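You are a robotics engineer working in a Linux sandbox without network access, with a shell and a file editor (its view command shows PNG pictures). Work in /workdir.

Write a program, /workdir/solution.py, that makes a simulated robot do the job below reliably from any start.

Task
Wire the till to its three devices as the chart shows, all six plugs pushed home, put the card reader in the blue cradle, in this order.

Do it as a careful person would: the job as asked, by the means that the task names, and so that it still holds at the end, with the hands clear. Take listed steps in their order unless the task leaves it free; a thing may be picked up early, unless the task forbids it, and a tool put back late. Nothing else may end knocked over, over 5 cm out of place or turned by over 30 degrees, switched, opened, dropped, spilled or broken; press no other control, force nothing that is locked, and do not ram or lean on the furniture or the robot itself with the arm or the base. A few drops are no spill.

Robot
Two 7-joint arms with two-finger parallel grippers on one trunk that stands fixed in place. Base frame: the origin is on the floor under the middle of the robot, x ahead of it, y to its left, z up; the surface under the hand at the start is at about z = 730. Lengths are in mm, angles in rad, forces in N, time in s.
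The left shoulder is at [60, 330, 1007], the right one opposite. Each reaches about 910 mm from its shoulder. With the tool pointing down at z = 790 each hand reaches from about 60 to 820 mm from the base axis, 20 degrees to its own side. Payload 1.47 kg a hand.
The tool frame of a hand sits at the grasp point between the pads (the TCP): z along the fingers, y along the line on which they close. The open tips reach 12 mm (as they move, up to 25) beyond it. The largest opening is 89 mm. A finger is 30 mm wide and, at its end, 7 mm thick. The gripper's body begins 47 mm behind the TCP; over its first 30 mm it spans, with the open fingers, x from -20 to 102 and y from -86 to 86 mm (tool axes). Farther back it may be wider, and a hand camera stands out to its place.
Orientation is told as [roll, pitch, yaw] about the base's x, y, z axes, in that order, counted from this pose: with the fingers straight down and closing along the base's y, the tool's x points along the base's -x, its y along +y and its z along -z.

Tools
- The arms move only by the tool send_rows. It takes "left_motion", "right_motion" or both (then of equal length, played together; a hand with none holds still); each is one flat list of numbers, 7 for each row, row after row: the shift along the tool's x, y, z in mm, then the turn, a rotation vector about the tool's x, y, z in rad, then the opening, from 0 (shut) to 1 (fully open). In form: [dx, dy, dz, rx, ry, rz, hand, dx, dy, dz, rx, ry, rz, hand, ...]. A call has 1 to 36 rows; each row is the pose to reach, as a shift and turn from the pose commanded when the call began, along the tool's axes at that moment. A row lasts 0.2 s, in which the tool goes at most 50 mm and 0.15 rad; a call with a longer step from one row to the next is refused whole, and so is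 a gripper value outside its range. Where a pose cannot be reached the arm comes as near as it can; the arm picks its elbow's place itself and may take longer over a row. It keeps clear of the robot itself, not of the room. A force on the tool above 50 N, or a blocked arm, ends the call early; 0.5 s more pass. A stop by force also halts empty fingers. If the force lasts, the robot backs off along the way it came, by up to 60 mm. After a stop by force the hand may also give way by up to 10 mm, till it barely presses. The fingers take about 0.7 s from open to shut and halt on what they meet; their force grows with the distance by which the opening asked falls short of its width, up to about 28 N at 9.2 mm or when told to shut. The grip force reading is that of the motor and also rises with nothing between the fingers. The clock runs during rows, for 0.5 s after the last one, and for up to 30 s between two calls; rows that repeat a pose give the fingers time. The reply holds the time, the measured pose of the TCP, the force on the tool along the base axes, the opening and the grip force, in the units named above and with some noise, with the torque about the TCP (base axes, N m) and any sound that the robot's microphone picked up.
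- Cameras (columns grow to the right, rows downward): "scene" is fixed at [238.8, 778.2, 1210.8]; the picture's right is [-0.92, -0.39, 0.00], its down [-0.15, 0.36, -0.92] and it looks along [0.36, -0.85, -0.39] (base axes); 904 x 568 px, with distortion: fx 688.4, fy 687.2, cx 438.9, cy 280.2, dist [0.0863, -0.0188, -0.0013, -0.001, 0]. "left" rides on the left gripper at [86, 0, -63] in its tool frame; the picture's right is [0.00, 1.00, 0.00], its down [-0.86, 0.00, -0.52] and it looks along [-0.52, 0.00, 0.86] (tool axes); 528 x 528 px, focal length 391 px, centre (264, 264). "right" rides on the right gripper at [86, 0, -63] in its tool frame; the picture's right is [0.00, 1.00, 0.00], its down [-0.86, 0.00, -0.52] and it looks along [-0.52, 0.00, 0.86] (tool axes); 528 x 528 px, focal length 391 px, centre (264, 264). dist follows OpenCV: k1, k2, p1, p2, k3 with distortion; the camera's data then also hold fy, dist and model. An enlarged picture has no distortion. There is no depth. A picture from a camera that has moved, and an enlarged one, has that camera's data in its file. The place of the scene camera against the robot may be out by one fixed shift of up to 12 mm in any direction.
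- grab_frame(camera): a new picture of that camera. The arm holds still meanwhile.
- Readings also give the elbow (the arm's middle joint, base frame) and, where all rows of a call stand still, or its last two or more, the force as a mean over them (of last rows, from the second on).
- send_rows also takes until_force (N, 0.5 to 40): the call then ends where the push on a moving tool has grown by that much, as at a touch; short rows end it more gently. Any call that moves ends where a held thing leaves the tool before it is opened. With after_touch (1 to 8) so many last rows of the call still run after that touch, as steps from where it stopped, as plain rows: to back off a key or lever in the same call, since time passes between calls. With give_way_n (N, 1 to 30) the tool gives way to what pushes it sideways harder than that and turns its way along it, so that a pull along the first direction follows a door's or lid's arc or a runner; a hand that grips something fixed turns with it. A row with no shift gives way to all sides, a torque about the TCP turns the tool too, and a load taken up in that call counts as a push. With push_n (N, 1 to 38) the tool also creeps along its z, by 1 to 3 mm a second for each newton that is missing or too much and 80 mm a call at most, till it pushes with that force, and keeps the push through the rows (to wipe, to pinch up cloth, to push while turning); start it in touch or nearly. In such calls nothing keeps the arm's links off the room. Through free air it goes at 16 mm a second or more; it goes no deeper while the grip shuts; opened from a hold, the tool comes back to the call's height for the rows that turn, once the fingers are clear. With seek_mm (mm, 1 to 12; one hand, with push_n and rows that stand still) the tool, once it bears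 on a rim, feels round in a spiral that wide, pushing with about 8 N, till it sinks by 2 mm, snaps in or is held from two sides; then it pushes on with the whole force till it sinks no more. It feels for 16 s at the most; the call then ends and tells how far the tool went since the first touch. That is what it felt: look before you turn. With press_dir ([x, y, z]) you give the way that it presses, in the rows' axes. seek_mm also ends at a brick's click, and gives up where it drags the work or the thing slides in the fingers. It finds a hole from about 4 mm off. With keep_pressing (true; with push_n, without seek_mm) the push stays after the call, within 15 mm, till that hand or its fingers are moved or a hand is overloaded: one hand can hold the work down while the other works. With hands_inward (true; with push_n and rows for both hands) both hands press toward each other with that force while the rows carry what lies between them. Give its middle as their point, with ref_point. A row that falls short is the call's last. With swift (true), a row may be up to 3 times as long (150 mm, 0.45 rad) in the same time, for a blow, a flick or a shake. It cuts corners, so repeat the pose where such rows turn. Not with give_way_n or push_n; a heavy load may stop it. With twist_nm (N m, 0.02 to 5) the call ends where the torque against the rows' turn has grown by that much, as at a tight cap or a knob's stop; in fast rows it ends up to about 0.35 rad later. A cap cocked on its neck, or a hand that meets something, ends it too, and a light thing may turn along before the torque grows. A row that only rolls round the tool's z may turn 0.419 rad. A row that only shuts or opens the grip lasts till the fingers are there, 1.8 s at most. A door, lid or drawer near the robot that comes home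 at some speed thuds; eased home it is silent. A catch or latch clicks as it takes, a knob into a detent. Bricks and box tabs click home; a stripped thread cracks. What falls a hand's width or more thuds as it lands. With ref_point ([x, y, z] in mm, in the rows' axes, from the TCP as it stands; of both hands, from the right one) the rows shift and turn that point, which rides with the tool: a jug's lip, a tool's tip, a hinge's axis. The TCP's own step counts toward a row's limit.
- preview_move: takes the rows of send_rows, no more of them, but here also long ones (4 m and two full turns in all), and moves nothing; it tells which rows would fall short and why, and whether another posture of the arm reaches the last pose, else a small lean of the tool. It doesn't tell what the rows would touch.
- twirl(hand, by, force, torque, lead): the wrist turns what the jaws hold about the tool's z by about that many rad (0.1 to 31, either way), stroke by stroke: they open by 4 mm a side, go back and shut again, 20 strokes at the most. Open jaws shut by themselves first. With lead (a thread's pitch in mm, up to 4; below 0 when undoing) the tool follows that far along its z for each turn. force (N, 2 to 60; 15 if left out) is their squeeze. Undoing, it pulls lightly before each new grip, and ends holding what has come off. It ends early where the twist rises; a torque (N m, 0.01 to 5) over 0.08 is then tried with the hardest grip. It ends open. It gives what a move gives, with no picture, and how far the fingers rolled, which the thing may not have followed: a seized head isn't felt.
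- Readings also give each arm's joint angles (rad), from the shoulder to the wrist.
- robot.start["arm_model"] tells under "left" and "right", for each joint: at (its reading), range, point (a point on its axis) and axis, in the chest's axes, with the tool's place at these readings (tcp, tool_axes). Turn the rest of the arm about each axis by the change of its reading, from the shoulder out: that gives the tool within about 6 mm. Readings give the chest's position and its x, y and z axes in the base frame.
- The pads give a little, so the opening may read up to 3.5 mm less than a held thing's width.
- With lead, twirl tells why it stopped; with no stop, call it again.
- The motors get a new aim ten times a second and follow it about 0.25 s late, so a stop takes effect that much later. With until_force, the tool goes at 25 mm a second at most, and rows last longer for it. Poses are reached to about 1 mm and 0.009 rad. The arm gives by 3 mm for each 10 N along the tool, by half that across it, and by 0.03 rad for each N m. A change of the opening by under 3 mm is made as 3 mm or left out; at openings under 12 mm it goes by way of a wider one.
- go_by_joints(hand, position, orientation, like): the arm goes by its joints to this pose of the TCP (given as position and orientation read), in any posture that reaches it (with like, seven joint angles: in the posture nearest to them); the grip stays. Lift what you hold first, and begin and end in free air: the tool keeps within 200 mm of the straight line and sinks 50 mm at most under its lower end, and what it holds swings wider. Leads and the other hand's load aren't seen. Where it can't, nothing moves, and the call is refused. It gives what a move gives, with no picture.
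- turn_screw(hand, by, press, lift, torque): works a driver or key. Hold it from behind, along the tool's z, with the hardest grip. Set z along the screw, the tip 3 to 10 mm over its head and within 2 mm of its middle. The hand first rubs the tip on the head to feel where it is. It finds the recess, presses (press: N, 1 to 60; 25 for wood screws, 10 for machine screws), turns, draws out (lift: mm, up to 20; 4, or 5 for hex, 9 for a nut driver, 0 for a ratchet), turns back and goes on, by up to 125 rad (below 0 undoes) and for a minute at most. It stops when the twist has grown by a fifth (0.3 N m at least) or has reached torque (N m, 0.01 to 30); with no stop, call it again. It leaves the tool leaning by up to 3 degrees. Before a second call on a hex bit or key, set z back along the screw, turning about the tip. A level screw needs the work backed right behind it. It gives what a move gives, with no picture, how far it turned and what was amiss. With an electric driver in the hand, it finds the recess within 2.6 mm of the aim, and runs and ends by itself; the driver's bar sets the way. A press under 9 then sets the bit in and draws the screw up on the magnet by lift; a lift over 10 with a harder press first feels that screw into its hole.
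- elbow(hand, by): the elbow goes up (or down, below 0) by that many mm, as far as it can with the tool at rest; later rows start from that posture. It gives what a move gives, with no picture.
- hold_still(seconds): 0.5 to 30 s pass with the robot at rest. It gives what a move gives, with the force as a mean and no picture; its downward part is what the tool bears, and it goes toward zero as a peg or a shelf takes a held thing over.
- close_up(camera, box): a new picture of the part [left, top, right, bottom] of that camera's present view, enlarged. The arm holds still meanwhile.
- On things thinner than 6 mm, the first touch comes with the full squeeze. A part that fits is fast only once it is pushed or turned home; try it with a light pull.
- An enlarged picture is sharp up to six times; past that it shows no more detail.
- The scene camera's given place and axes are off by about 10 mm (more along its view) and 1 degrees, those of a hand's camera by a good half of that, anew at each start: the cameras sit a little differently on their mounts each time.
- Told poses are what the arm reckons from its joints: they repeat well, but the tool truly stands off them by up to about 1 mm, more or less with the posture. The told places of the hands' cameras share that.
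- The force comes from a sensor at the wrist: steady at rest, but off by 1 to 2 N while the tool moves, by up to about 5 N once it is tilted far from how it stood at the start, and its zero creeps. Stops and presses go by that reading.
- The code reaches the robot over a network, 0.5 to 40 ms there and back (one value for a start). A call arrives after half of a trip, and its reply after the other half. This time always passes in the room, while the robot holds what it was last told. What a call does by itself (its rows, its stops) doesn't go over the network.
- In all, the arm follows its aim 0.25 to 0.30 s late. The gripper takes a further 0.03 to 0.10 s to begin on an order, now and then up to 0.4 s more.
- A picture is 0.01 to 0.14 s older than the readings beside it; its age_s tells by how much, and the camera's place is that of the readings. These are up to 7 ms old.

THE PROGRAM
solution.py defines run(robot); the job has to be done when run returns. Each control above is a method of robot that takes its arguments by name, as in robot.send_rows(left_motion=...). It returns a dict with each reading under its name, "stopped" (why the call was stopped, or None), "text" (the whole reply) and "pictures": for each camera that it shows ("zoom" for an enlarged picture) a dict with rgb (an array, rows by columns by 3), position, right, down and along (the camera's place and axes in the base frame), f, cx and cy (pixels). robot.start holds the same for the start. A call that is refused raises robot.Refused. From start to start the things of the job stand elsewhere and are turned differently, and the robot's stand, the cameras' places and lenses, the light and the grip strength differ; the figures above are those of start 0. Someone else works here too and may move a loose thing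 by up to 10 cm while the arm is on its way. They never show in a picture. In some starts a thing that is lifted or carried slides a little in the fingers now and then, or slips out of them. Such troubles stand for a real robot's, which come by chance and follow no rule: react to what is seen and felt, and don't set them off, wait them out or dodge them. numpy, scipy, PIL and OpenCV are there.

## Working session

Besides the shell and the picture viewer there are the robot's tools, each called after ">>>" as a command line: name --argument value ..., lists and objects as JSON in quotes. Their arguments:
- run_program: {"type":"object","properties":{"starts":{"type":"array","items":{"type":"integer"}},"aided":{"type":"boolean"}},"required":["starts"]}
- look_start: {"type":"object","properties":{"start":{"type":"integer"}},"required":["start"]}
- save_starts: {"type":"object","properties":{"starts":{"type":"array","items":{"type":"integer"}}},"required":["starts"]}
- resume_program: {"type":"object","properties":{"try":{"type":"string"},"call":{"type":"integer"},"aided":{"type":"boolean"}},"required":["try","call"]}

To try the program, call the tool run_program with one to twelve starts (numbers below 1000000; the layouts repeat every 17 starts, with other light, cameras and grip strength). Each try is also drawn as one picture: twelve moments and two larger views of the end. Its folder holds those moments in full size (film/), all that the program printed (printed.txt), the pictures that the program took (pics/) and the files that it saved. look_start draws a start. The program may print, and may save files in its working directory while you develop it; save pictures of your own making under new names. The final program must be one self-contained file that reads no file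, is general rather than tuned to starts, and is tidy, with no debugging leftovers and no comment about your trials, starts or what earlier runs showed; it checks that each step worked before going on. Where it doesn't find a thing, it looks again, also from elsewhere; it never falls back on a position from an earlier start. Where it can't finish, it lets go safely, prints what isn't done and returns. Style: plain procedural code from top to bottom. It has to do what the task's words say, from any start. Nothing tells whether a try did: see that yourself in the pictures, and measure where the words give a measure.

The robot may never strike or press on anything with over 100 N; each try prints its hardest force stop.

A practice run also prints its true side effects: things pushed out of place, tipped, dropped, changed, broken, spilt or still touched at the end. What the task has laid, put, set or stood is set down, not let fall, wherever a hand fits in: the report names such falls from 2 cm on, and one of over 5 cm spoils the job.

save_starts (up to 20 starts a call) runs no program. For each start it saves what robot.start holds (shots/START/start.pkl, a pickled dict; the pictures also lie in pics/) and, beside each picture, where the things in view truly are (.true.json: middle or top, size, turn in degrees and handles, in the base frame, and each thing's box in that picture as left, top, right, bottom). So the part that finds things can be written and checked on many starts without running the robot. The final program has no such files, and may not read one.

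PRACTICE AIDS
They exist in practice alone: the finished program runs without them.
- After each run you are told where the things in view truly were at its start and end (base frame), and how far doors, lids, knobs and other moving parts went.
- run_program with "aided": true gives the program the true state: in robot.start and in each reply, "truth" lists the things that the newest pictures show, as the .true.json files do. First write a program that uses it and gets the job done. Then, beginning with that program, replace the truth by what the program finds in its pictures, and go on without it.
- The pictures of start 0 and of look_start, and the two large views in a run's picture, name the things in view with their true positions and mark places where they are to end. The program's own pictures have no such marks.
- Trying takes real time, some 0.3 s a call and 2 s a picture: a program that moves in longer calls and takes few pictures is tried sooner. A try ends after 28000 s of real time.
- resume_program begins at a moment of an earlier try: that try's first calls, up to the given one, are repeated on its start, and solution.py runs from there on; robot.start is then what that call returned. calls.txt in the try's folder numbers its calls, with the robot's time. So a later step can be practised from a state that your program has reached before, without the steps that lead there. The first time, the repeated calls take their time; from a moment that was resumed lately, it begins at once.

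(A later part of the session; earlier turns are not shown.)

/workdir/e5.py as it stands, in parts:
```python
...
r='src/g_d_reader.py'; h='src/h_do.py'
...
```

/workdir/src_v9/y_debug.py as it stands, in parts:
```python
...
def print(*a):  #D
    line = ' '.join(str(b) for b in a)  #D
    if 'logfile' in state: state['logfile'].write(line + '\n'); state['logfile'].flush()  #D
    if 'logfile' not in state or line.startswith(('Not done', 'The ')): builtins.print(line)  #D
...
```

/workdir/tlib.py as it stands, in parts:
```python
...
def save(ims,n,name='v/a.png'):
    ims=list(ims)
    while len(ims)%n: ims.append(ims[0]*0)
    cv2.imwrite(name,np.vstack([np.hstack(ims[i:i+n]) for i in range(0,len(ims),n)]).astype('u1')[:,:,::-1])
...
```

View /workdir/m.jpg

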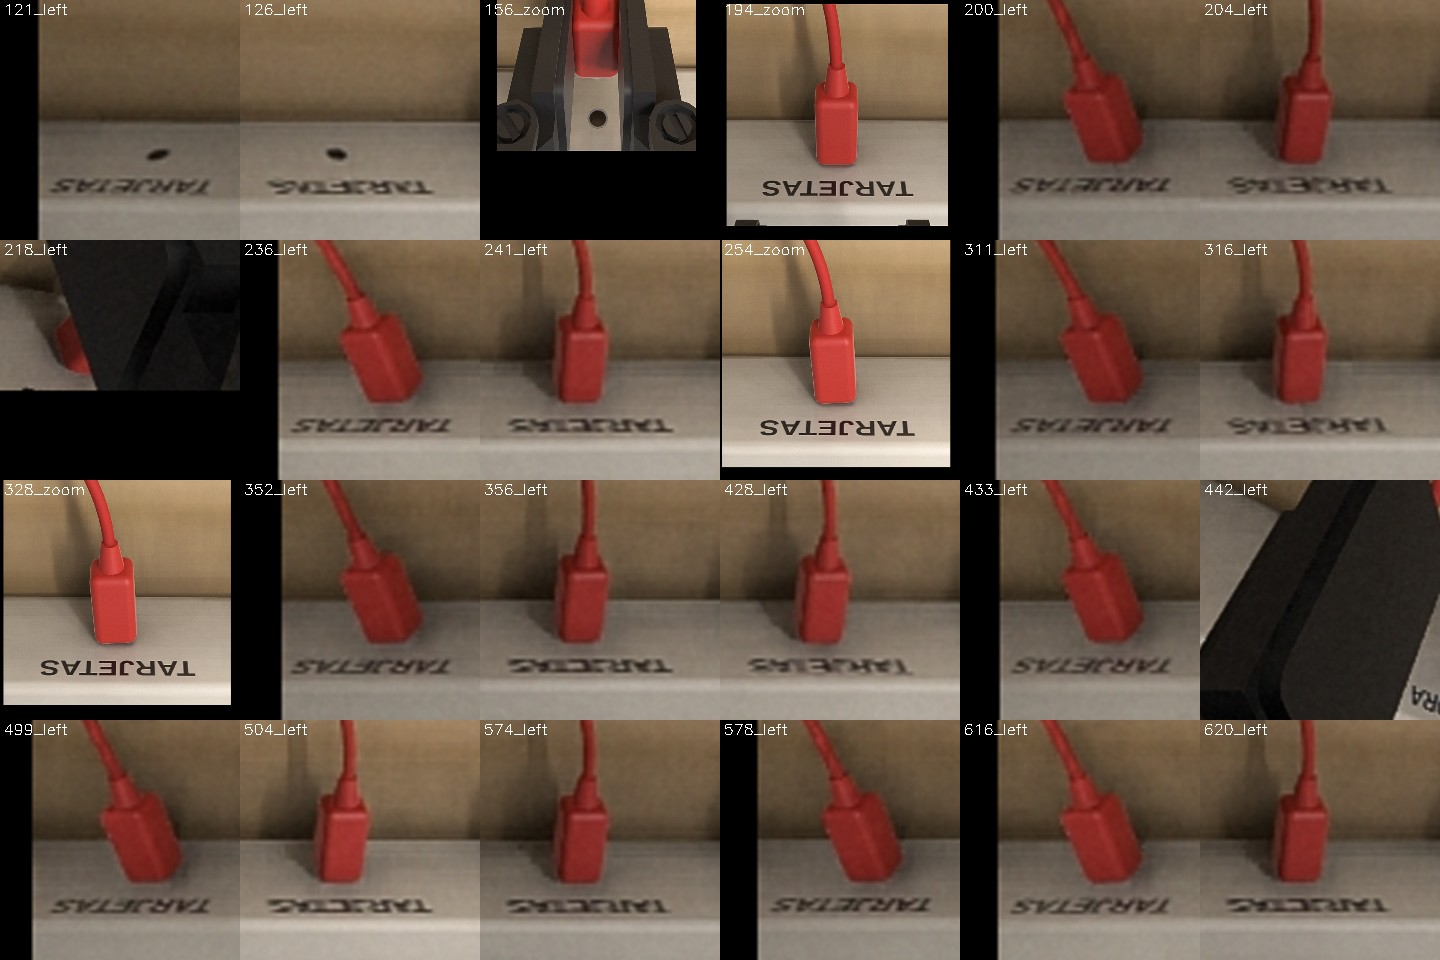

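```bash
cd /workdir && ls runs/022_start210/pics | grep png | tr '\n' ' '; echo; awk '{printf "%s:%s:%s ", $1,$2,substr($4,1,6)}' runs/022_start210/calls.txt | fold -w 220 | sed -n 1,30p; sed -n '/^def note_socket/,/^def survey/p' src/f_scene.py | head -150
```

```text
000_left.png 000_right.png 000_scene.png 007_left.png 011_left.png 016_left.png 021_left.png 029_right.png 033_right.png 038_right.png 043_right.png 048_right.png 055_left.png 060_left.png 065_left.png 080_zoom.png 115_zoom.png 121_left.png 126_left.png 133_right.png 140_left.png 156_zoom.png 194_zoom.png 200_left.png 204_left.png 211_right.png 218_left.png 236_left.png 241_left.png 247_right.png 254_zoom.png 259_left.png 272_zoom.png 306_zoom.png 311_left.png 316_left.png 322_right.png 328_zoom.png 334_left.png 352_left.png 356_left.png 363_right.png 367_right.png 381_zoom.png 417_zoom.png 422_right.png 428_left.png 433_left.png 437_zoom.png 442_left.png 455_zoom.png 494_zoom.png 499_left.png 504_left.png 510_right.png 514_right.png 526_zoom.png 562_zoom.png 567_right.png 574_left.png 578_left.png 582_left.png 589_left.png 595_left.png 599_left.png 610_left.png 616_left.png 620_left.png 626_right.png 
1:2.0:go_by_ 2:2.8:send_r 3:4.5:go_by_ 4:5.3:send_r 5:6.3:hold_s 6:6.3:grab_f 7:8.4:go_by_ 8:9.2:send_r 9:10.2:hold_s 10:10.3:grab_f 11:12.7:go_by_ 12:13.4:send_r 13:14.5:hold_s 14:14.5:grab_f 15:16.7:go_by_ 16:17.5:send
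_r 17:18.5:hold_s 18:18.6:grab_f 19:22.1:go_by_ 20:22.9:send_r 21:25.3:go_by_ 22:26.9:send_r 23:27.9:hold_s 24:27.9:grab_f 25:30.1:go_by_ 26:30.9:send_r 27:31.9:hold_s 28:32.0:grab_f 29:34.0:go_by_ 30:34.8:send_r 31:35.9
:hold_s 32:35.9:grab_f 33:37.5:go_by_ 34:38.3:send_r 35:39.3:hold_s 36:39.4:grab_f 37:47.3:go_by_ 38:48.1:send_r 39:49.1:hold_s 40:49.2:grab_f 41:51.6:go_by_ 42:53.2:send_r 43:54.9:go_by_ 44:55.7:send_r 45:56.8:hold_s 46
:56.8:grab_f 47:63.7:go_by_ 48:64.5:send_r 49:65.5:hold_s 50:65.5:grab_f 51:75.3:go_by_ 52:76.5:send_r 53:77.6:hold_s 54:77.6:grab_f 55:79.0:send_r 56:80.0:send_r 57:81.8:send_r 58:82.7:send_r 59:84.0:send_r 60:84.8:send
_r 61:86.0:send_r 62:88.2:send_r 63:94.5:send_r 64:96.5:send_r 65:97.5:hold_s 66:97.6:close_ 67:99.1:send_r 68:100.3:send_r 69:101.3:send_r 70:102.3:send_r 71:103.0:send_r 72:103.8:send_r 73:104.6:send_r 74:105.4:send_r 
75:106.2:send_r 76:107.0:send_r 77:107.8:send_r 78:108.6:send_r 79:109.4:send_r 80:110.2:send_r 81:110.9:send_r 82:111.7:send_r 83:112.5:send_r 84:113.3:send_r 85:114.1:send_r 86:114.9:send_r 87:115.7:send_r 88:116.5:sen
d_r 89:117.2:send_r 90:118.0:send_r 91:118.8:send_r 92:119.6:send_r 93:121.0:send_r 94:122.6:send_r 95:123.6:send_r 96:124.6:hold_s 97:124.7:close_ 98:126.2:send_r 99:128.8:go_by_ 100:129.6:send_r 101:130.7:hold_s 102:13
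0.7:grab_f 103:137.6:go_by_ 104:138.4:send_r 105:139.4:hold_s 106:139.4:grab_f 107:141.7:go_by_ 108:143.3:send_r 109:145.9:go_by_ 110:147.5:send_r 111:148.5:hold_s 112:148.5:grab_f 113:157.0:go_by_ 114:158.6:send_r 115:1
61.1:go_by_ 116:163.0:send_r 117:164.1:hold_s 118:164.1:grab_f 119:165.5:send_r 120:167.3:send_r 121:169.0:send_r 122:170.0:send_r 123:171.5:send_r 124:172.3:send_r 125:173.2:send_r 126:175.4:send_r 127:178.1:send_r 128:
185.2:send_r 129:187.4:send_r 130:188.4:hold_s 131:188.4:close_ 132:189.7:send_r 133:190.9:send_r 134:191.7:send_r 135:192.7:send_r 136:193.5:send_r 137:194.3:send_r 138:195.1:send_r 139:195.8:send_r 140:196.6:send_r 141
:197.4:send_r 142:198.2:send_r 143:199.0:send_r 144:199.8:send_r 145:200.6:send_r 146:201.4:send_r 147:202.2:send_r 148:202.9:send_r 149:203.7:send_r 150:204.5:send_r 151:205.3:send_r 152:206.1:send_r 153:206.9:send_r 15
4:207.7:send_r 155:208.5:send_r 156:209.2:send_r 157:210.0:send_r 158:210.8:send_r 159:211.6:send_r 160:212.4:send_r 161:213.2:send_r 162:214.6:send_r 163:216.0:send_r 164:217.0:send_r 165:218.0:hold_s 166:218.0:close_ 1
67:219.5:send_r 168:226.6:go_by_ 169:227.4:send_r 170:228.4:hold_s 171:228.5:grab_f 172:235.3:go_by_ 173:236.1:send_r 174:237.2:hold_s 175:237.2:grab_f 176:238.6:go_by_ 177:239.5:send_r 178:241.3:go_by_ 179:242.1:send_r 
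180:243.1:hold_s 181:243.2:grab_f 182:249.1:go_by_ 183:249.8:send_r 184:252.6:go_by_ 185:254.6:send_r 186:255.6:hold_s 187:255.7:grab_f 188:256.9:send_r 189:258.0:send_r 190:259.8:send_r 191:260.8:send_r 192:262.3:send_r
 193:263.1:send_r 194:264.1:send_r 195:264.9:send_r 196:271.7:send_r 197:272.7:send_r 198:274.1:send_r 199:275.1:send_r 200:276.4:send_r 201:282.4:go_by_ 202:283.2:send_r 203:284.2:hold_s 204:284.2:grab_f 205:291.1:go_by
_ 206:292.0:send_r 207:293.1:hold_s 208:293.1:grab_f 209:295.3:go_by_ 210:296.9:send_r 211:299.5:go_by_ 212:301.1:send_r 213:302.1:hold_s 214:302.1:grab_f 215:304.1:go_by_ 216:304.9:send_r 217:306.5:go_by_ 218:307.4:send
_r 219:308.5:hold_s 220:308.5:close_ 221:313.2:send_r 222:320.2:go_by_ 223:321.4:send_r 224:322.5:hold_s 225:322.5:grab_f 226:323.9:send_r 227:324.8:send_r 228:326.6:send_r 229:327.6:send_r 230:329.7:send_r 231:330.4:sen
d_r 232:331.4:send_r 233:333.6:send_r 234:335.7:send_r 235:337.9:send_r 236:338.9:hold_s 237:338.9:close_ 238:340.6:send_r 239:341.8:send_r 240:342.6:send_r 241:343.6:send_r 242:344.4:send_r 243:345.2:send_r 244:345.9:se
nd_r 245:346.7:send_r 246:347.5:send_r 247:348.3:send_r 248:349.2:send_r 249:350.0:send_r 250:350.8:send_r 251:351.6:send_r 252:352.4:send_r 253:353.1:send_r 254:353.9:send_r 255:354.7:send_r 256:355.5:send_r 257:356.3:s
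end_r 258:357.1:send_r 259:357.9:send_r 260:358.7:send_r 261:359.4:send_r 262:360.2:send_r 263:361.0:send_r 264:361.8:send_r 265:363.6:send_r 266:365.0:send_r 267:366.0:send_r 268:367.1:hold_s 269:367.1:close_ 270:369.2:
send_r 271:372.5:go_by_ 272:373.3:send_r 273:374.3:hold_s 274:374.4:grab_f 275:381.2:go_by_ 276:382.0:send_r 277:383.0:hold_s 278:383.1:grab_f 279:385.3:go_by_ 280:386.9:send_r 281:388.8:go_by_ 282:389.6:send_r 283:390.7
:hold_s 284:390.7:grab_f 285:393.5:go_by_ 286:395.1:send_r 287:396.7:go_by_ 288:397.9:send_r 289:398.9:hold_s 290:398.9:close_ 291:403.3:send_r 292:409.9:go_by_ 293:411.1:send_r 294:412.1:hold_s 295:412.1:grab_f 296:413.
4:send_r 297:414.3:send_r 298:416.1:send_r 299:417.1:send_r 300:418.6:send_r 301:419.4:send_r 302:420.4:send_r 303:421.2:send_r 304:425.0:send_r 305:426.0:send_r 306:427.3:send_r 307:428.5:send_r 308:429.9:send_r 309:432
.6:go_by_ 310:434.2:send_r 311:435.2:hold_s 312:435.2:grab_f 313:442.1:go_by_ 314:442.9:send_r 315:443.9:hold_s 316:443.9:grab_f 317:445.4:go_by_ 318:446.2:send_r 319:448.8:go_by_ 320:450.4:send_r 321:451.4:hold_s 322:45
1.4:grab_f 323:455.8:go_by_ 324:457.1:send_r 325:458.1:hold_s 326:458.2:grab_f 327:459.5:send_r 328:460.5:send_r 329:462.3:send_r 330:463.3:send_r 331:465.2:send_r 332:466.0:send_r 333:467.4:send_r 334:469.6:send_r 335:4
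71.1:send_r 336:472.6:send_r 337:474.8:send_r 338:475.9:hold_s 339:475.9:close_ 340:477.4:send_r 341:478.6:send_r 342:479.6:send_r 343:480.3:send_r 344:481.1:send_r 345:481.9:send_r 346:482.7:send_r 347:483.5:send_r 348:
484.3:send_r 349:485.1:send_r 350:485.9:send_r 351:486.6:send_r 352:487.4:send_r 353:488.2:send_r 354:489.0:send_r 355:489.8:send_r 356:490.6:send_r 357:491.4:send_r 358:492.2:send_r 359:493.0:send_r 360:493.8:send_r 361
:494.5:send_r 362:495.3:send_r 363:496.1:send_r 364:496.9:send_r 365:497.7:send_r 366:498.5:send_r 367:499.3:send_r 368:500.1:send_r 369:500.8:send_r 370:502.2:send_r 371:503.8:send_r 372:504.8:send_r 373:505.9:hold_s 37
4:505.9:close_ 375:508.0:send_r 376:510.0:go_by_ 377:511.6:send_r 378:512.7:hold_s 379:512.7:grab_f 380:514.5:go_by_ 381:515.3:send_r 382:517.0:go_by_ 383:517.8:send_r 384:518.9:hold_s 385:518.9:grab_f 386:525.7:go_by_ 3
87:526.5:send_r 388:527.6:hold_s 389:527.6:grab_f 390:534.5:go_by_ 391:535.5:send_r 392:536.5:hold_s 393:536.6:close_ 394:539.4:send_r 395:541.4:go_by_ 396:542.6:send_r 397:543.6:hold_s 398:543.7:grab_f 399:545.0:send_r 
def note_socket(hand, socket):
    """Look closely at a socket, and note whether it holds a plug and whether that is home."""
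    home = seated_pose(socket)[0]
    pose = plug_in_socket(look(hand, home, 80.0), socket)
    state["ajar"].pop(socket, None)
    if pose is None:
        state["seated"].discard(socket)
        state["snapped"].discard(socket)
    else:
        state["seated"].add(socket)
        if pose[0][0] < home[0] - 4:
            state["snapped"].discard(socket)
        if socket not in state["snapped"] or (askew(pose) and setbacks(home, None) < 2):
            state["ajar"][socket] = np.r_[pose[0][0], home[1:]], np.eye(3)
    return socket in state["seated"] and socket not in state["ajar"]


def looks_changed(views, socket):
    """Whether the pictures from above cast doubt on what has been noted of a socket."""
    pose = plug_in_socket(min(views, key=lambda view: abs(view["told"][0][1] - state["sockets"][socket][1])), socket)
    return socket in state["seated"] if pose is None else socket not in state["seated"] or askew(pose)


def inspect(sockets):
    for socket in sorted(sockets, key=lambda socket: SIDE[state["busy"]] * -SOCKET_ROW[socket]):
        home = seated_pose(socket)[0]
        hand = "left" if home[1] > 0 else "right"
        travel(hand, looking_at(home, 270, 0.9, 0.0))
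        note_socket(hand, socket)


def trace_cable(ease, start, ends):
    """The way from a point to the farthest of `ends` that keeps best to the easy cells of the map, in steps of 1 mm."""
    toll, columns = 1 / ease.ravel(), ease.shape[1]
    steps = {1: 1.0, columns - 1: np.sqrt(2), columns: 1.0, columns + 1: np.sqrt(2)}
    graph = sparse.diags([(toll[:-step] + toll[step:]) * length for step, length in steps.items()], list(steps))
    first, lasts = (np.ravel_multi_index(map_cells(points).T, ease.shape, mode="clip") for points in (start, np.array(ends)))
    tolls, before = sparse.csgraph.dijkstra(graph, directed=False, indices=first, return_predecessors=True)
    way = [lasts[tolls[lasts].argmax()]]
    while way[-1] != first:
        way.append(before[way[-1]])
    points = ndimage.gaussian_filter1d(np.c_[np.unravel_index(way[::-1], ease.shape)] * MAP_STEP, 1.5, axis=0, mode="nearest")
    run = np.r_[0, np.cumsum(np.linalg.norm(np.diff(points, axis=0), axis=1))]
    points = np.stack([np.interp(np.arange(0, run[-1] + 1, 1.0), run, axis) for axis in points.T], axis=1)
    return state["origin"] + np.c_[points + FREE_STRETCH[0], np.full(len(points), 2.0)]


def unseen_plug(colour, mate, cable, ease):
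    """A stand-in for a plug that was not made out, where the cable from its mate goes out of sight; or None."""
    pieces = ndimage.label(ndimage.binary_dilation(cable, iterations=5))[0]
    piece = cable & (pieces == on_map(pieces, rear(mate)))
    if piece.sum() < 100:
        return None
    course = trace_cable(ease, rear(mate), table_grid(*(state["origin"][:2] + FREE_STRETCH), MAP_STEP, 0.0)[piece])
    if len(course) < 80:
        return None
    pose = np.r_[course[-1, :2], state["table"] + PLUG_HEIGHT / 2], turned(heading(course[-1] - course[-40]))
    return {"colour": colour, "pose": pose, "box": plug_box(colour, pose), "view": None, "score": 0.0}


def read_things(views, covers):
    """The reader and the loose plugs, each plug from the picture that shows it best."""
    low, high = state["origin"][:2] + FREE_STRETCH
    sightings = [(pose, abs(pose[0][1] - view["told"][0][1])) for view in views if (pose := find_reader(view))]
    pose = min(sightings, key=lambda sighting: sighting[1], default=[None])[0]
    if not_home() or (pose and np.linalg.norm(pose[0] - pocket_middle()) > 25):
        state["stowed"] = False
    scene = {"plugs": [], "reader": pose and {"pose": pose, "box": (pose, READER_SIZE / 2)}}
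    covers = covers + loose_boxes(scene)
    for colour in LEADS:
        found = [dict(plug, view=view) for view in views for plug in find_plugs(view, colour, low, high, covers)]
        kept = []
        for plug in sorted(found, key=lambda plug: abs(plug["pose"][0][1] - plug["view"]["told"][0][1]) / 1000 - plug["score"]):
            if len(kept) < len(free_sockets(colour)) and all(np.linalg.norm(plug["pose"][0] - other["pose"][0]) > 14 for other in kept):
                kept.append(dict(plug, box=plug_box(colour, plug["pose"])))
        scene["plugs"] += kept
    scene["missing"] = len(scene["plugs"]) + len(state["seated"]) < len(SOCKETS)
    return scene


def read_lead(scene, colour, shown, ease):
    """Give a lead's left plug the left socket, follow its cable and note what lies across it."""
    plugs = [plug for plug in scene["plugs"] if plug["colour"] == colour]
    ends = {socket: seated_pose(socket) for socket in state["seated"] if socket[0] == colour}
    known = list(ends.values()) + [plug["pose"] for plug in plugs]
    stand_in = unseen_plug(colour, known[0], shown[colour] > 0.5, ease) if len(known) == 1 else None
    if stand_in:
        plugs.append(stand_in)
        scene["plugs"].append(stand_in)
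    for plug, socket in zip(sorted(plugs, key=lambda plug: -plug["pose"][0][1]), free_sockets(colour)):
        plug["socket"], plug["covered"], ends[socket] = socket, False, plug["pose"]
    scene["ends"] |= ends
    if len(ends) < 2:
        return
    left, right = (rear(ends[socket]) for socket in SOCKETS if socket in ends)
    course = scene["courses"][colour] = trace_cable(ease, left, [right])
    for other in set(LEADS) - {colour}:
        scene["covering"][colour, other] = np.sum(on_map(shown[other] - shown[colour], course).clip(0))
        for plug in filter(lambda plug: plug["view"], plugs):
            axis = pixels(plug["view"], plug["pose"][0] + np.arange(-27, 21)[None, :, None] * plug["pose"][1][:, 0])
            if sample(tint(plug["view"], other)[1].astype(np.float32), axis).sum() > 2:
                plug["covered"] = True
                scene["covering"][colour, other] += 20


def read_scene(views):
    """The loose things, a map of the cables, each cable's course and which lies under which."""
    covers = obstacles({"plugs": [], "reader": None})
    scene = read_things(views, covers) | {"ends": {}, "courses": {}, "covering": {}}
    grid = table_grid(*(state["origin"][:2] + FREE_STRETCH), MAP_STEP, 2.0)
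    nearest = np.argmin([np.abs(grid[..., 1] - view["told"][0][1]) + 1e4 * ~in_picture(view, pixels(view, grid)) for view in views], axis=0)

    def mapped(layer):
        return sum(layer(view) * (nearest == number) for number, view in enumerate(views))

    covered = mapped(lambda view: hidden(view, grid, covers + ([scene["reader"]["box"]] if scene["reader"] else []), 2.0)) > 0
    shown = {colour: mapped(lambda view: sample(tint(view, colour)[1].astype(np.float32), pixels(view, grid))) * ~covered
             for colour in LEADS}
    coloured = sum(shown.values()) > 0.3
    scene["cables"] = coloured & (mapped(lambda view: hidden(view, grid, loose_boxes(scene), 2.0)) == 0)
    for colour in LEADS:
        ease = 0.03 + ndimage.gaussian_filter(shown[colour], 0.7) + 0.1 * (covered | coloured)
        ease[0] += 0.2
        read_lead(scene, colour, shown, ease)
    return scene


def survey():
```

```bash
cd /workdir && sed -n '1,/^def note_socket/p' src/f_scene.py; sed -n '/^def survey/,$p' src/f_scene.py; cat src/g_c_plugs.py; cat src/y_debug.py
```

```text
# ---------------------------------------------------------------- what lies where

def fixed_boxes(extents):
    extents = np.array(extents, float)
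    return [((state["origin"] + (low + high) / 2, np.eye(3)), (high - low) / 2) for low, high in zip(extents[:, ::2], extents[:, 1::2])]


def plug_box(colour, pose):
    half = np.array([PLUG_LENGTH + SLEEVE_LENGTH + LEADS[colour]["tip"], LEADS[colour]["width"], PLUG_HEIGHT]) / 2
    return shifted(pose, pose[1][:, 0] * (LEADS[colour]["tip"] - SLEEVE_LENGTH) / 2), half


def seated_pose(socket):
    return state["sockets"][socket] - PLUG_LENGTH / 2 * X, np.eye(3)


def pocket_middle():
    return state["sockets"]["red", "cradle"] + POCKET + READER_SIZE[2] / 2 * Z


def loose_boxes(scene, but=None):
    things = scene["plugs"] + ([scene["reader"]] if scene["reader"] else [])
    return [thing["box"] for thing in things if thing is not but]


def obstacles(scene, but=None):
    seated = [plug_box(socket[0], seated_pose(socket)) for socket in state["seated"] if socket != (but or {}).get("socket")]
    return fixed_boxes(DEVICE_BOXES + BORDER_BOXES) + seated + loose_boxes(scene, but)


def distance_to(points, boxes):
    return min([box_distance((points - pose[0]) @ pose[1], half).min() for pose, half in boxes] + [1000.0])


def patch(pose, along, across, step=2.0):
    """Points of a rectangle in a thing's own level plane."""
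    xs, ys = (np.linspace(*ends, int(abs(ends[1] - ends[0]) / step) + 2) for ends in (along, across))
    return pose[0] + np.stack(np.meshgrid(xs, ys, 0.0), axis=-1).reshape(-1, 3) @ pose[1].T


def map_cells(points):
    return np.round((points[..., :2] - state["origin"][:2] - FREE_STRETCH[0]) / MAP_STEP).astype(int)


def on_map(layer, points):
    cells = map_cells(points)
    inside = np.all((cells >= 0) & (cells < layer.shape), axis=-1)
    cells = np.clip(cells, 0, np.array(layer.shape) - 1)
    return layer[cells[..., 0], cells[..., 1]] * inside


def rear(pose):
    return pose[0] - (PLUG_LENGTH / 2 + SLEEVE_LENGTH) * pose[1][:, 0]


def free_sockets(colour):
    return [socket for socket in SOCKETS if socket[0] == colour and socket not in state["seated"]]


def not_home():
    return [socket for socket in SOCKETS if socket not in state["seated"] or socket in state["ajar"]]


def top_view(y, back=170.0):
    """A picture from above the counter, at this place along the row."""
    place = state["origin"] + [-back, y, 320.0]
    place[0] = min(place[0], 540.0)
    hand = state["busy"] if abs(place[1]) < 40 else "left" if place[1] > 0 else "right"
    travel(hand, (place, TOOL_DOWN))
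    view = look(hand)
    if hand not in state["wood"]:
        bare = table_grid(place[:2] - [60, 150], place[:2] + [120, 150], 4.0, 0.0)
        state["wood"][hand] = np.median(sample(view["rgb"], pixels(view, bare)).reshape(-1, 3), axis=0)
    return view


def plug_in_socket(view, socket):
    """The pose of the plug that sticks in a socket, or None."""
    home = seated_pose(socket)
    pose, seen = fit_plug(view, socket[0], shifted(home, -X), np.diag([3.0, 1.0, 0.7, 0.03, 0.03, 0.03]))
    offset = pose[0] - home[0]
    print('  seated?', socket, offset.round(2), cv2.Rodrigues(pose[1])[0].ravel().round(3), seen) if seen else 0  #D
    return pose if seen > 0.45 and np.all(np.abs(offset) < [9, 4, 4]) and angle_between(pose[1], home[1]) < 0.25 else None


def askew(pose):
    return abs(heading(pose[1][:, 0])) > 0.06


def note_socket(hand, socket):
def survey():
    """Look the counter over from above, and from more places while something is missing."""
    places = [-330.0, -125.0, 260.0]
    views = [top_view(y) for y in (places if state["busy"] == "right" else places[::-1])]
    inspect([socket for socket in SOCKETS if looks_changed(views, socket)])
    scene = read_scene(views)
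    for place in ((-480.0, 150.0), (-280.0, 130.0), (-145.0, 130.0), (30.0, 200.0), (175.0, 130.0), (420.0, 170.0)):
        if scene["missing"] or not (scene["reader"] or state["stowed"]):
            views.append(top_view(*place))
            scene = read_scene(views)
    show_scene(scene, views)  #D
    return scene


# ---------------------------------------------------------------- plans for the plugs

def plug_grips(scene, plug):
    """Low grips where the table beside the plug is bare, high ones to pass over cables."""
    width = LEADS[plug["colour"]]["width"]
    low = 1.2 + (SOCKET_HEIGHT - PLUG_HEIGHT / 2) * (plug["socket"] in state["ajar"])
    styles = [(-7.0, low, 0.17, 0, 0.0), (-7.0, low, 0.33, 0, 0.6), (-7.0, low, 0.17, 1, 1.0), (-15.0, low, 0.17, 0, 1.5),
              (8.0, low, 0.1, 0, 0.6), (0.0, low + 4.5, 0.0, 0, 1.0), (0.0, low + 4.0, 0.12, 0, 1.3)]
    return grips(scene, plug, plug["pose"], width, (width + 18, width + 9), styles)


def cable_grips(scene, plug):
    """Ways to take the cable a little behind a plug."""
    course = scene["courses"].get(plug["colour"], [])[::-1 if SOCKETS.index(plug["socket"]) % 2 else 1]
    found = []
    for run in range(25, min(len(course) - 12, 190), 10):
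        pose = course[run], turned(heading(course[run - 12] - course[run + 12]))
        styles = [(0.0, 0.3, lean, 0, run / 100 + 2 * lean) for lean in (0.0, 0.12)]
        found += [dict(grip, beyond=len(course) - run) for grip in grips(scene, plug, pose, 4.0, (24.0,), styles)]
        if len(found) > 8:
            break
    return found


def in_the_open(pose):
    """Whether a plug left at this pose is clear of the devices and of the counter's edges."""
    place = pose[0] - state["origin"]
    return FREE_STRETCH[0, 0] + 45 < place[0] < -65 and FREE_STRETCH[0, 1] + 70 < place[1] < FREE_STRETCH[1, 1] - 70


def plan_insert(scene, plug, home):
    firm = [grip for grip in plug["grips"] if grip["style"][0] < 0]
    plan = cheapest(firm, [shifted(home, np.array([-70, 0, 25])), home], fixed_boxes(DEVICE_BOXES + BORDER_BOXES))
    return plan and dict(plan, do=insert_plug, thing=plug)


def plan_shift(scene, plug, spot):
    """Lay a plug down elsewhere: out of the way, turned round or within the other hand's reach."""
    plan = cheapest(plug["grips"][:6], [spot], obstacles(scene, plug))
    return plan and dict(plan, do=shift_plug, thing=plug, spot=spot)


def plan_pull(scene, plug, spot):
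    """Draw a plug that the fingers cannot get at into the open by its cable, as far as that stays slack."""
    mates = [rear(seated_pose(socket)) for socket in state["seated"] if socket[0] == plug["colour"]]
    plans, whole = [], spot[0] - plug["pose"][0]
    for grip in plug["cable grips"]:
        pose = compose(grip["tool"], grip["hold"])
        for share in (1.0, 0.75, 0.5):
            draw = share * whole
            if (all(np.linalg.norm(pose[0] + draw - mate) < 0.88 * grip["beyond"] for mate in mates)
                    and pose[0][0] + draw[0] > state["origin"][0] + FREE_STRETCH[0, 0] + 10):
                cost = carry_cost(grip, [shifted(pose, draw / 2), shifted(pose, draw)], obstacles(scene, plug)) + 8 * (1 - share)
                plans.append({"do": pull_plug, "thing": plug, "grip": grip, "spot": shifted(plug["pose"], draw), "cost": cost})
                break
    return min((plan for plan in plans if np.isfinite(plan["cost"])), key=lambda plan: plan["cost"], default=None)


def add_steps(sketch, scene, plug):
    """Enter what can be done with a plug: the effort of each shift, and for steps open now their planner and goal."""
    pose, home, index = plug["pose"], seated_pose(plug["socket"]), SOCKETS.index(plug["socket"])
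    repeats = state["shifts"].count(plug["socket"])
    effort = 1.0 + repeats ** 1.6
    moves = []
    for x, y in itertools.product((-100.0, -145.0, -190.0), np.arange(-450.0, 500.0, 30.0)) if plug["grips"] else []:
        spot = state["origin"] + [x, y, PLUG_HEIGHT / 2], np.eye(3)
        distance = np.linalg.norm(spot[0] - pose[0])
        if 40 * (angle_between(pose[1], spot[1]) < (1.0 if repeats else 0.6)) <= distance < 330:
            moves.append((effort + distance / 1000, plan_shift, spot))
    if not plug["grips"] or plug["covered"] or setbacks(pose[0], None) > 1:
        plug["cable grips"] = cable_grips(scene, plug)
        hemmed_in = pose[0][0] > state["origin"][0] - 25
        back, slants = (np.pi, [0.0]) if hemmed_in else (heading(-pose[1][:, 0]), [0.0, -0.5, 0.5, -1.0, 1.0])
        moves += [(effort + abs(length - 80) / 300 + abs(slant), plan_pull, shifted(pose, length * turned(back + slant)[:, 0]))
                  for length, slant in itertools.product(range(50, 190, 15), slants)]
    for cost, planner, spot in moves:
        step = index, sketched(spot), planner is plan_shift
        if in_the_open(spot):
            sketch["efforts"][step] = cost
            if distance_to(patch(spot, (-35, 30), (-30, 30), 10.0), obstacles(scene, plug)) > 5:
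                sketch["ready"][step] = planner, plug, spot
    if not plan_insert(scene, plug, home):
        sketch["awkward"].add(sketch["layout"][index])
    elif distance_to(patch(shifted(home, -14 * Z), (-73, 15), (-30, 30), 8.0), loose_boxes(scene, plug)) > 3:
        sketch["ready"][index, seat(index), True] = plan_insert, plug, home


def plan_plugs(scene):
    """The move that costs least, counting the moves that have to come after it."""
    sketch, best = sketch_scene(scene), None
    for plug in scene["plugs"]:
        add_steps(sketch, scene, plug)
    for cost, step in rate_first_steps(sketch) if sketch["ready"] else []:
        if best and cost > best["cost"]:
            break
        planner, plug, pose = sketch["ready"][step]
        plan = planner(scene, plug, pose)
        if plan and (best is None or cost + 0.4 * plan["cost"] < best["cost"]):
            best = dict(plan, cost=cost + 0.4 * plan["cost"])
            print('  plan', planner.__name__, plug['socket'], (pose[0] - state['origin']).round(), plan['grip']['hand'], np.round(plan['grip']['style'], 2), round(cost, 2), round(plan['cost'], 2))  #D
    return best


import time, pickle  #D
def trace(control, arguments):  #D
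    r = state["reply"]; hand = arguments.get('hand') or ('left' if 'left_motion' in arguments else 'right' if 'right_motion' in arguments else state.get('last_hand', 'left')); state['last_hand'] = hand; state['calls'] = state.get('calls', 0) + 1  #D
    extra = [l for l in r['text'].split('\n') if 'heard' in l or 'went since' in l or 'short' in l]  #D
    opts = {k: v for k, v in arguments.items() if k in ('until_force', 'push_n', 'seek_mm')}  #D
    if control != 'hold_still': print(f"   {r['time_s']:.0f} {hand[0]} {control[:4]} {r[hand + '_position']} {r[hand + '_orientation']} F{r[hand + '_ft_force']} w{r[hand + '_gripper_width']} j3,7 {r[hand + '_joint angles'][2]},{r[hand + '_joint angles'][6]} {opts or ''} {(r['stopped'] or '')[:110]} {extra or ''}")  #D
import builtins  #D
def print(*a):  #D
    line = ' '.join(str(b) for b in a)  #D
    if 'logfile' in state: state['logfile'].write(line + '\n'); state['logfile'].flush()  #D
    if 'logfile' not in state or line.startswith(('Not done', 'The ')): builtins.print(line)  #D
def start_debug():  #D
    state['logfile'] = open('log.txt', 'w'); state['n'] = 0; state['truth'] = []; state['t0'] = time.time(); robot = state['robot']  #D
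    for name in ('grab_frame', 'close_up'):  #D
        def wrapped(f=getattr(robot, name), **k):  #D
            r = f(**k); state['calls'] = state.get('calls', 0) + 1; state['truth'] = r.get('truth', []); return r  #D
        setattr(robot, name, wrapped)  #D
def keep(name, image, data):  #D
    state['n'] = state.get('n', 0) + 1; name = f"d{state['n']:02d}_{name}"; print('  saved', name, 'real', round(time.time() - state.get('t0', 0)))  #D
    cv2.imwrite(name + '.jpg', np.clip(image, 0, 255).astype('u1')[:, :, ::-1])  #D
    slim = lambda v: {k: (x.astype('u1') if k == 'rgb' else x) for k, x in v.items() if k not in ('balanced', 'grey', 'redness')}  #D
    data = dict(data, views=[slim(v) for v in data['views']], state={k: v for k, v in state.items() if k not in ('robot', 'logfile', 'lens', 'reply', 'load')}, reply={k: v for k, v in state['reply'].items() if k != 'pictures'})  #D
    pickle.dump(data, open(name + '.pkl', 'wb'))  #D
def check_truth(name, pose, score):  #D
    T = [t for t in state.get('truth', []) if t['name'] == name]  #D
    cen = pose[0] + (pose[1][:, 0] * (LEADS[name.split()[0]]['tip'] - 10) / 2 if 'plug' in name else 0)  #D
    if T: t = min(T, key=lambda t: np.linalg.norm(cen - t['centre'])); print('  truth', name, (cen - t['centre']).round(1), round((np.degrees(heading(pose[1][:, 0])) - t['yaw'] + 90) % 360 - 180, 1), t['centre'], t['tilt'], round(score, 2))  #D
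def show_scene(scene, views):  #D
    low, high = state['origin'][:2] + FREE_STRETCH + [[-30, 0], [0, 0]]; grid = table_grid(low, high, 1.0, 4.0)  #D
    nearest = np.argmin([np.abs(grid[..., 1] - v['told'][0][1]) + 1e4 * ~in_picture(v, pixels(v, grid)) for v in views], axis=0)  #D
    im = np.ascontiguousarray(sum(sample(v['rgb'], pixels(v, grid)) * (nearest == i)[..., None] for i, v in enumerate(views)).astype('u1'))  #D
    for t in scene['plugs'] + ([scene['reader']] if scene['reader'] else []):  #D
        (p, R), h = t['box']; q = p + np.array([[1, 1, 0], [1.3, 0, 0], [1, -1, 0], [-1, -1, 0], [-1, 1, 0]]) * (h + 3) @ R.T  #D
        cv2.polylines(im, [(q[:, :2] - low)[:, ::-1].round().astype('i4')], True, (0, 255, 0))  #D
    for c in scene['courses'].values(): im[tuple(np.clip((c[::5, :2] - low).round().astype(int), 0, np.array(im.shape[:2]) - 1).T)] = 255  #D
    state['im'] = im[::-1, ::-1] if 'logfile' not in state else None  #D
    print('  covering', {a[0] + '<' + b[0]: round(float(v), 1) for (a, b), v in scene['covering'].items() if v > 0.05})  #D
    print('SCENE', len(views), [(p['colour'][0], *(p['pose'][0] - state['origin']).round().astype(int).tolist(), round(np.degrees(heading(p['pose'][1][:, 0]))), round(float(p['score']), 2)) for p in scene['plugs']])  #D
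    if 'logfile' in state: keep('scene', im[::-1, ::-1], dict(views=views))  #D
def show_in_hand(view, grip, colour, place):  #D
    im = view['rgb'].astype('u1').copy(); pose = held_pose(grip); v, u = np.mgrid[0:528:2, 0:528:2]  #D
    near = np.hypot(u - pixels(view, pose[0])[0], v - pixels(view, pose[0])[1]) < 190; sp = np.c_[u[near], v[near]][::3]  #D
    gap = passing(colour, pose, camera_pose(view)[0], rays(view, sp))[0]; im[tuple(sp[np.abs(gap) < .12].T[::-1])] = (0, 255, 0)  #D
    if place is not None:  #D
        h = np.array(LEADS[colour]['hole']) / 2; cv2.polylines(im, [pixels(view, place + np.array([[0, a * h[0], b * h[1]] for a, b in ((1, 1), (1, -1), (-1, -1), (-1, 1))])).round().astype('i4')], True, (0, 255, 255))  #D
    print('  cam in tool', compose(inverse(tool_pose(grip['hand'])), view['told'])[0].round(2), (cv2.Rodrigues(CAMERA_AXES.T @ tool_pose(grip['hand'])[1].T @ view['told'][1])[0].ravel() * 1000).round(1))  #D
    check_truth(colour + ' plug', pose, 0); keep('hand', im[::-1, ::-1], dict(views=[view], grip=grip, colour=colour))  #D
```

```bash
cd /workdir && cat sstat.py | head -40; grep -h 'in socket\|askew' runs/021_start101/log.txt runs/021_start101/printed.txt 2>/dev/null | head -20; ls runs/021_start101
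```

```text
import glob,re,sys,numpy as np
rows=[]
for f in sorted(glob.glob('runs/01[2-9]_*/log.txt')+glob.glob('runs/02*_*/log.txt')):
    L=open(f).read().split('\n')
    for i,l in enumerate(L):
        m=re.match(r"\s+seated\? \('(\w+)', '(\w+)'\) \[(.*?)\] \[(.*?)\] ([\d.]+)",l)
        if m:
            o=np.array(m[3].split(),float); r=np.array(m[4].split(),float)
            close=L[i+1].startswith('RESULT')
            rows.append((f,i,m[1],m[2],o,r,float(m[5]),close))
print(len(rows))
for close in (True,False):
    R=[r for r in rows if r[7]==close and r[6]>0.45]
    O=np.array([r[4] for r in R]); A=np.array([r[5] for r in R])
    print('close' if close else 'top',len(R))
    for n,v in zip('x y z rx ry rz'.split(),np.c_[O,A].T):
        print('  ',n,np.percentile(v,[0,0.5,2,50,98,99.5,100]).round(3))
    for r in R:
        if abs(r[5][2])>0.04 or r[4][0]<-1.0 or abs(r[4][1])>2.2: print('    ',r[0][5:-8],r[1],r[2],r[3],r[4],r[5],r[6])
calls.txt
d01_scene.jpg
d01_scene.pkl
d02_scene.jpg
d02_scene.pkl
d03_scene.jpg
d03_scene.pkl
d04_scene.jpg
d04_scene.pkl
d05_hand.jpg
d05_hand.pkl
d06_scene.jpg
d06_scene.pkl
d07_hand.jpg
d07_hand.pkl
d08_scene.jpg
d08_scene.pkl
d09_hand.jpg
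d09_hand.pkl
d10_scene.jpg
d10_scene.pkl
d11_hand.jpg
d11_hand.pkl
d12_scene.jpg
d12_scene.pkl
d13_scene.jpg
d13_scene.pkl
d14_hand.jpg
d14_hand.pkl
d15_scene.jpg
d15_scene.pkl
d16_hand.jpg
d16_hand.pkl
d17_scene.jpg
d17_scene.pkl
d18_scene.jpg
d18_scene.pkl
d19_scene.jpg
d19_scene.pkl
film
film.png
log.txt
pics
printed.txt
solution.py
```

```bash
cd /workdir && python sstat.py | cut -c1-200 | tail -60; for f in runs/0{15,16,20,21}_*/log.txt; do n=$(grep -c '^DO pull_plug' $f); [ $n -gt 0 ] && echo -n "$(dirname $f | cut -c6-):$n "; done; echo; cat sumlog.py
```

```text
     020_start86 247 blue till [ 1.57  2.7  -0.85] [-0.005  0.022 -0.024] 0.95
     020_start86 286 blue till [ 1.57  2.97 -0.91] [-0.001  0.023 -0.026] 0.95
     020_start86 325 blue till [ 1.78  2.68 -0.79] [-0.004  0.014 -0.023] 0.95
     020_start86 364 blue till [ 1.37  2.67 -0.84] [-0.003  0.014 -0.025] 0.95
     020_start86 403 blue till [ 1.43  2.79 -0.88] [-0.002  0.02  -0.029] 0.95
     020_start86 442 blue till [ 1.57  2.63 -0.83] [-0.004  0.018 -0.028] 0.95
     020_start86 481 blue till [ 1.32  2.78 -0.87] [-0.003  0.016 -0.025] 0.95
     020_start86 573 blue till [ 1.56  2.71 -0.86] [-0.002  0.017 -0.028] 0.95
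     020_start86 608 blue till [ 1.36  2.7  -0.84] [-0.004  0.017 -0.022] 0.95
     020_start86 646 blue till [ 1.41  2.82 -0.85] [-0.003  0.014 -0.02 ] 0.95
     020_start86 741 blue till [ 1.41  2.84 -0.83] [-0.003  0.014 -0.021] 0.95
     020_start86 776 blue till [ 2.16  3.17 -0.88] [ 0.025  0.033 -0.046] 0.95
     020_start86 789 blue till [ 1.52  3.12 -0.96] [ 0.     0.022 -0.033] 0.95
     020_start86 857 blue till [ 1.63  2.71 -0.82] [-0.002  0.024 -0.007] 0.95
     020_start86 915 blue till [ 1.5   2.56 -0.79] [-0.002  0.024 -0.006] 0.95
     020_start86 951 blue till [ 1.59  2.61 -0.77] [-0.002  0.026 -0.006] 0.95
     020_start86 994 blue till [ 1.93  2.82 -0.81] [ 0.002  0.026 -0.006] 0.95
     020_start86 1089 blue till [ 1.58  2.47 -0.79] [-0.003  0.026 -0.012] 0.95
     020_start86 1126 blue till [ 1.43  2.71 -0.8 ] [-0.     0.021 -0.001] 0.95
     020_start86 1222 blue till [ 1.33  2.58 -0.81] [-0.003  0.021 -0.013] 0.95
     020_start86 1330 blue till [ 1.77  2.47 -0.73] [-0.005  0.013 -0.009] 0.95
     020_start86 1431 blue till [ 1.6   2.72 -0.8 ] [-0.004  0.021 -0.012] 0.95
     020_start86 1486 blue till [ 1.62  2.88 -0.85] [-0.001  0.02  -0.01 ] 0.95
     020_start87 520 red cradle [-1.33 -0.14 -0.08] [-0.014  0.003 -0.008] 0.95
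     020_start87 521 yellow scanner [-1.94 -1.51 -0.34] [-0.02   0.019 -0.013] 0.95
     020_start87 619 red cradle [-1.58 -0.64 -0.  ] [-0.009  0.002 -0.014] 0.95
     020_start87 620 yellow scanner [-1.73 -1.44 -0.43] [-0.017  0.031 -0.011] 1.0
     020_start87 726 red cradle [-1.21 -0.71  0.03] [-0.015 -0.002 -0.014] 0.95
     020_start87 728 yellow scanner [-1.99 -1.41 -0.37] [-0.017  0.027 -0.01 ] 0.95
     020_start87 778 red cradle [-1.41 -0.2  -0.09] [-0.013  0.003 -0.014] 0.95
     020_start87 780 yellow scanner [-2.   -1.54 -0.25] [-0.016  0.018 -0.012] 0.95
     020_start90 340 yellow till [-1.07  0.09 -0.34] [0.043 0.018 0.016] 0.95
     020_start90 437 yellow till [-1.09  0.12 -0.34] [0.042 0.019 0.017] 0.95
     020_start90 634 yellow till [-1.09  0.04 -0.32] [0.043 0.015 0.02 ] 0.95
     020_start90 732 yellow till [-1.25  0.23 -0.33] [0.045 0.021 0.019] 0.95
     020_start90 784 yellow till [-1.08 -0.19 -0.36] [0.042 0.018 0.02 ] 0.95
     020_start91 216 blue till [-1.01  1.59 -0.61] [ 0.002  0.02  -0.009] 0.95
     020_start91 253 blue till [-1.05  1.74 -0.64] [ 0.003  0.019 -0.015] 0.95
     020_start91 292 blue till [-1.08  1.65 -0.67] [ 0.001  0.019 -0.014] 0.95
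     020_start91 482 blue till [-1.13  1.4  -0.56] [-0.     0.017 -0.012] 0.95
     020_start91 586 blue till [-1.18  1.71 -0.64] [ 0.001  0.016 -0.013] 0.95
     020_start91 689 blue till [-1.13  1.44 -0.56] [ 0.001  0.018 -0.009] 0.95
     020_start91 742 blue till [-1.26  1.59 -0.63] [-0.001  0.017 -0.014] 0.95
     020_start97 623 red till [1.82 2.45 0.35] [0.016 0.012 0.009] 0.85
     021_start101 329 red cradle [-1.28 -0.39 -0.01] [-0.007  0.004 -0.004] 0.95
     021_start101 430 red cradle [-1.49 -0.41  0.02] [0.001 0.001 0.004] 0.95
     021_start101 534 red cradle [-1.49 -0.37 -0.01] [-0.005  0.004 -0.002] 0.95
     021_start101 575 red cradle [-1.33 -0.3  -0.03] [-0.005  0.009 -0.003] 0.95
     021_start101 675 red cradle [-1.79 -0.34 -0.09] [-0.016  0.006 -0.009] 0.95
     021_start101 772 red cradle [-1.48 -0.36 -0.06] [-0.011  0.003 -0.01 ] 0.95
     021_start101 810 red cradle [-1.05 -0.33 -0.03] [-0.009  0.005 -0.004] 0.95
     021_start101 864 red cradle [-1.33 -0.19 -0.01] [-0.004  0.    -0.001] 0.95
     021_start104 438 yellow till [-1.45 -0.67 -0.4 ] [0.039 0.028 0.022] 0.9
     021_start104 541 yellow till [-1.3  -1.17 -0.43] [0.043 0.016 0.022] 0.95
     021_start104 576 red till [-1.14 -1.13 -0.54] [0.031 0.025 0.026] 0.95
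     021_start104 578 yellow till [-1.61 -1.1  -0.42] [0.044 0.012 0.018] 0.95
     021_start104 677 yellow till [-1.41 -0.93 -0.38] [0.038 0.016 0.024] 0.95
     021_start104 776 yellow till [-1.54 -0.98 -0.39] [0.036 0.018 0.027] 1.0
     021_start104 826 red till [-1.08 -0.9  -0.48] [0.038 0.022 0.027] 0.95
     021_start104 828 yellow till [-1.76 -0.83 -0.38] [0.036 0.017 0.028] 0.95
015_start68:1 015_start70:1 015_start71:1 015_start74:1 015_start79:3 015_start81:1 015_start82:1 016_start108:1 016_start78:1 016_start89:1 016_start96:2 016_start98:1 016_start99:2 020_start115:2 020_start116:1 020_start86:3 020_start87:1 020_start88:3 020_start93:3 020_start94:1 020_start95:1 021_start104:1 021_start105:1 021_start113:2 021_start120:1 021_start132:1 021_start133:1 
import sys,re,glob
for d in sorted(glob.glob(f'runs/{sys.argv[1]}_start*'),key=lambda d:int(d.split('start')[1])):
    out=[];cur=''
    for l in open(d+'/log.txt'):
        if l.startswith('DO'):
            m=re.match(r"DO (\w+) (\w*) ?(?:\('(\w+)', '(\w+)'\))? ?(left|right) \[ ?(.*?)\]",l); st=[float(x) for x in m[6].split()]
            cur=m[1].split('_')[0][:4]+(':'+m[3][0].upper()+m[4][0] if m[3] else ':rd')+m[5][0].upper()+('^' if st[1]>4 and m[3] else '')+('' if (st[0]==-7 and st[2]==.17 and not st[3]) or not m[3] else '*')
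        elif l.startswith('  try') and not l.rstrip().endswith(' 0 0'): cur+='+'
        elif 'heard' in l and 'snap' not in l: cur+='<'+re.search(r"heard: ([^']*)",l)[1]+'>'
        elif l.startswith('RESULT'): out.append(cur+('' if 'True' in l else '!FAIL')); cur=''
        elif l.startswith('SCENE') and l.split()[1]!='3': out.append('S'+l.split()[1])
        elif l.startswith(('refused','Not done','The robot')): out.append(l[:30])
    print(d.split('start')[1],' '.join(out))
```

```bash
cd /workdir && python sstat.py | cut -c1-200 | awk '/^top/{f=1} !f{print} f&&c++<7{print}' | head -50; cat > pulls.py <<'EOF'
import glob,re,numpy as np
for f in sorted(glob.glob('runs/01[5-9]_*/log.txt')+glob.glob('runs/02*_*/log.txt')):
    L=open(f).read().split('\n')
    last={}; pend=None
    for i,l in enumerate(L):
        m=re.match(r"\s+seated\? \('(\w+)', '(\w+)'\) \[(.*?)\] \[(.*?)\] ([\d.]+)",l)
        if m and float(m[5])>0.45:
            o=np.array(m[3].split(),float); r=np.array(m[4].split(),float); close=L[i+1].startswith('RESULT')
            k=(m[1],m[2])
            if not close:
                if pend and pend[0]==m[1] and k in last and pend[2]!=m[2]:
                    d=r[2]-last[k][1][2]
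                    if pend[1]=='pull_plug' or abs(d)>0.025: print(f[5:-8],pend,k,'dx %.2f dy %.2f dyaw %.3f -> %.3f'%(*(o-last[k][0])[:2],d,r[2]))
                    pend=None
                last[k]=(o,r)
        m=re.match(r"DO (\w+) (\w+) \('(\w+)', '(\w+)'\)",l)
        if m: pend=(m[2],m[1],m[4])
EOF
python pulls.py
```

```text
2879
close 385
   x [-6.15  -5.301  0.307  1.7    3.12   7.552  7.99 ]
   y [-1.25  -0.714 -0.483  0.08   0.573  0.655  0.77 ]
   z [-2.74  -2.102 -1.296 -0.5    0.376  2.583  3.22 ]
   rx [-0.02  -0.018 -0.016 -0.002  0.01   0.014  0.018]
   ry [-0.042 -0.036 -0.029 -0.014  0.008  0.08   0.102]
   rz [-0.011 -0.011 -0.009  0.     0.007  0.009  0.01 ]
     012_start55 386 red till [-2.24 -0.37  0.39] [-0.001 -0.03   0.002] 1.0
     012_start55 672 red cradle [-5.28  0.26  2.62] [-0.004  0.102 -0.009] 1.0
     012_start55 1026 red cradle [-6.15  0.15  3.22] [-0.004  0.101 -0.009] 1.0
     012_start55 1523 red cradle [-5.54  0.32  2.58] [ 0.004  0.078 -0.01 ] 1.0
     012_start55 3017 blue till [-2.41  0.2   1.68] [0.006 0.009 0.002] 1.0
     020_start87 507 red cradle [-1.18  0.15 -0.06] [-0.001 -0.028 -0.004] 1.0
top 2489
   x [-7.27  -3.19  -1.55   1.27   3.465  4.176  6.18 ]
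   y [-3.53  -2.202 -1.602  0.26   2.272  2.758  3.49 ]
   z [-1.    -0.836 -0.58  -0.14   0.15   0.25   0.35 ]
   rx [-0.033 -0.029 -0.026  0.015  0.045  0.047  0.05 ]
   ry [-0.027 -0.008 -0.003  0.011  0.025  0.03   0.039]
   rz [-0.046 -0.022 -0.015  0.008  0.03   0.075  0.125]
015_start81 ('yellow', 'pull_plug', 'scanner') ('yellow', 'till') dx -1.06 dy -1.02 dyaw 0.001 -> 0.020
016_start98 ('yellow', 'pull_plug', 'scanner') ('yellow', 'till') dx 0.34 dy -2.08 dyaw 0.004 -> 0.010
016_start99 ('yellow', 'pull_plug', 'scanner') ('yellow', 'till') dx -0.45 dy -1.14 dyaw 0.000 -> 0.017
016_start99 ('yellow', 'pull_plug', 'scanner') ('yellow', 'till') dx -3.09 dy -3.32 dyaw 0.093 -> 0.110
020_start88 ('red', 'pull_plug', 'till') ('red', 'cradle') dx -0.01 dy -0.40 dyaw 0.001 -> -0.014
020_start93 ('yellow', 'pull_plug', 'scanner') ('yellow', 'till') dx 0.01 dy 0.29 dyaw 0.000 -> 0.015
020_start93 ('yellow', 'pull_plug', 'scanner') ('yellow', 'till') dx -0.10 dy -0.15 dyaw -0.001 -> 0.014
020_start94 ('blue', 'pull_plug', 'till') ('blue', 'printer') dx 0.49 dy 0.12 dyaw 0.001 -> 0.012
```

```bash
cd /workdir && python - <<'EOF'
from PIL import Image
import numpy as np
n=['200_left','211_right','218_left','241_left','247_right','316_left']
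ims=[np.array(Image.open(f'runs/022_start210/pics/{k}.png').convert('RGB'))[::-1,::-1] for k in n]
Image.fromarray(np.vstack([np.hstack(ims[:3]),np.hstack(ims[3:])])).save('m.jpg',quality=85)
EOF
```

```text
(no output)
```

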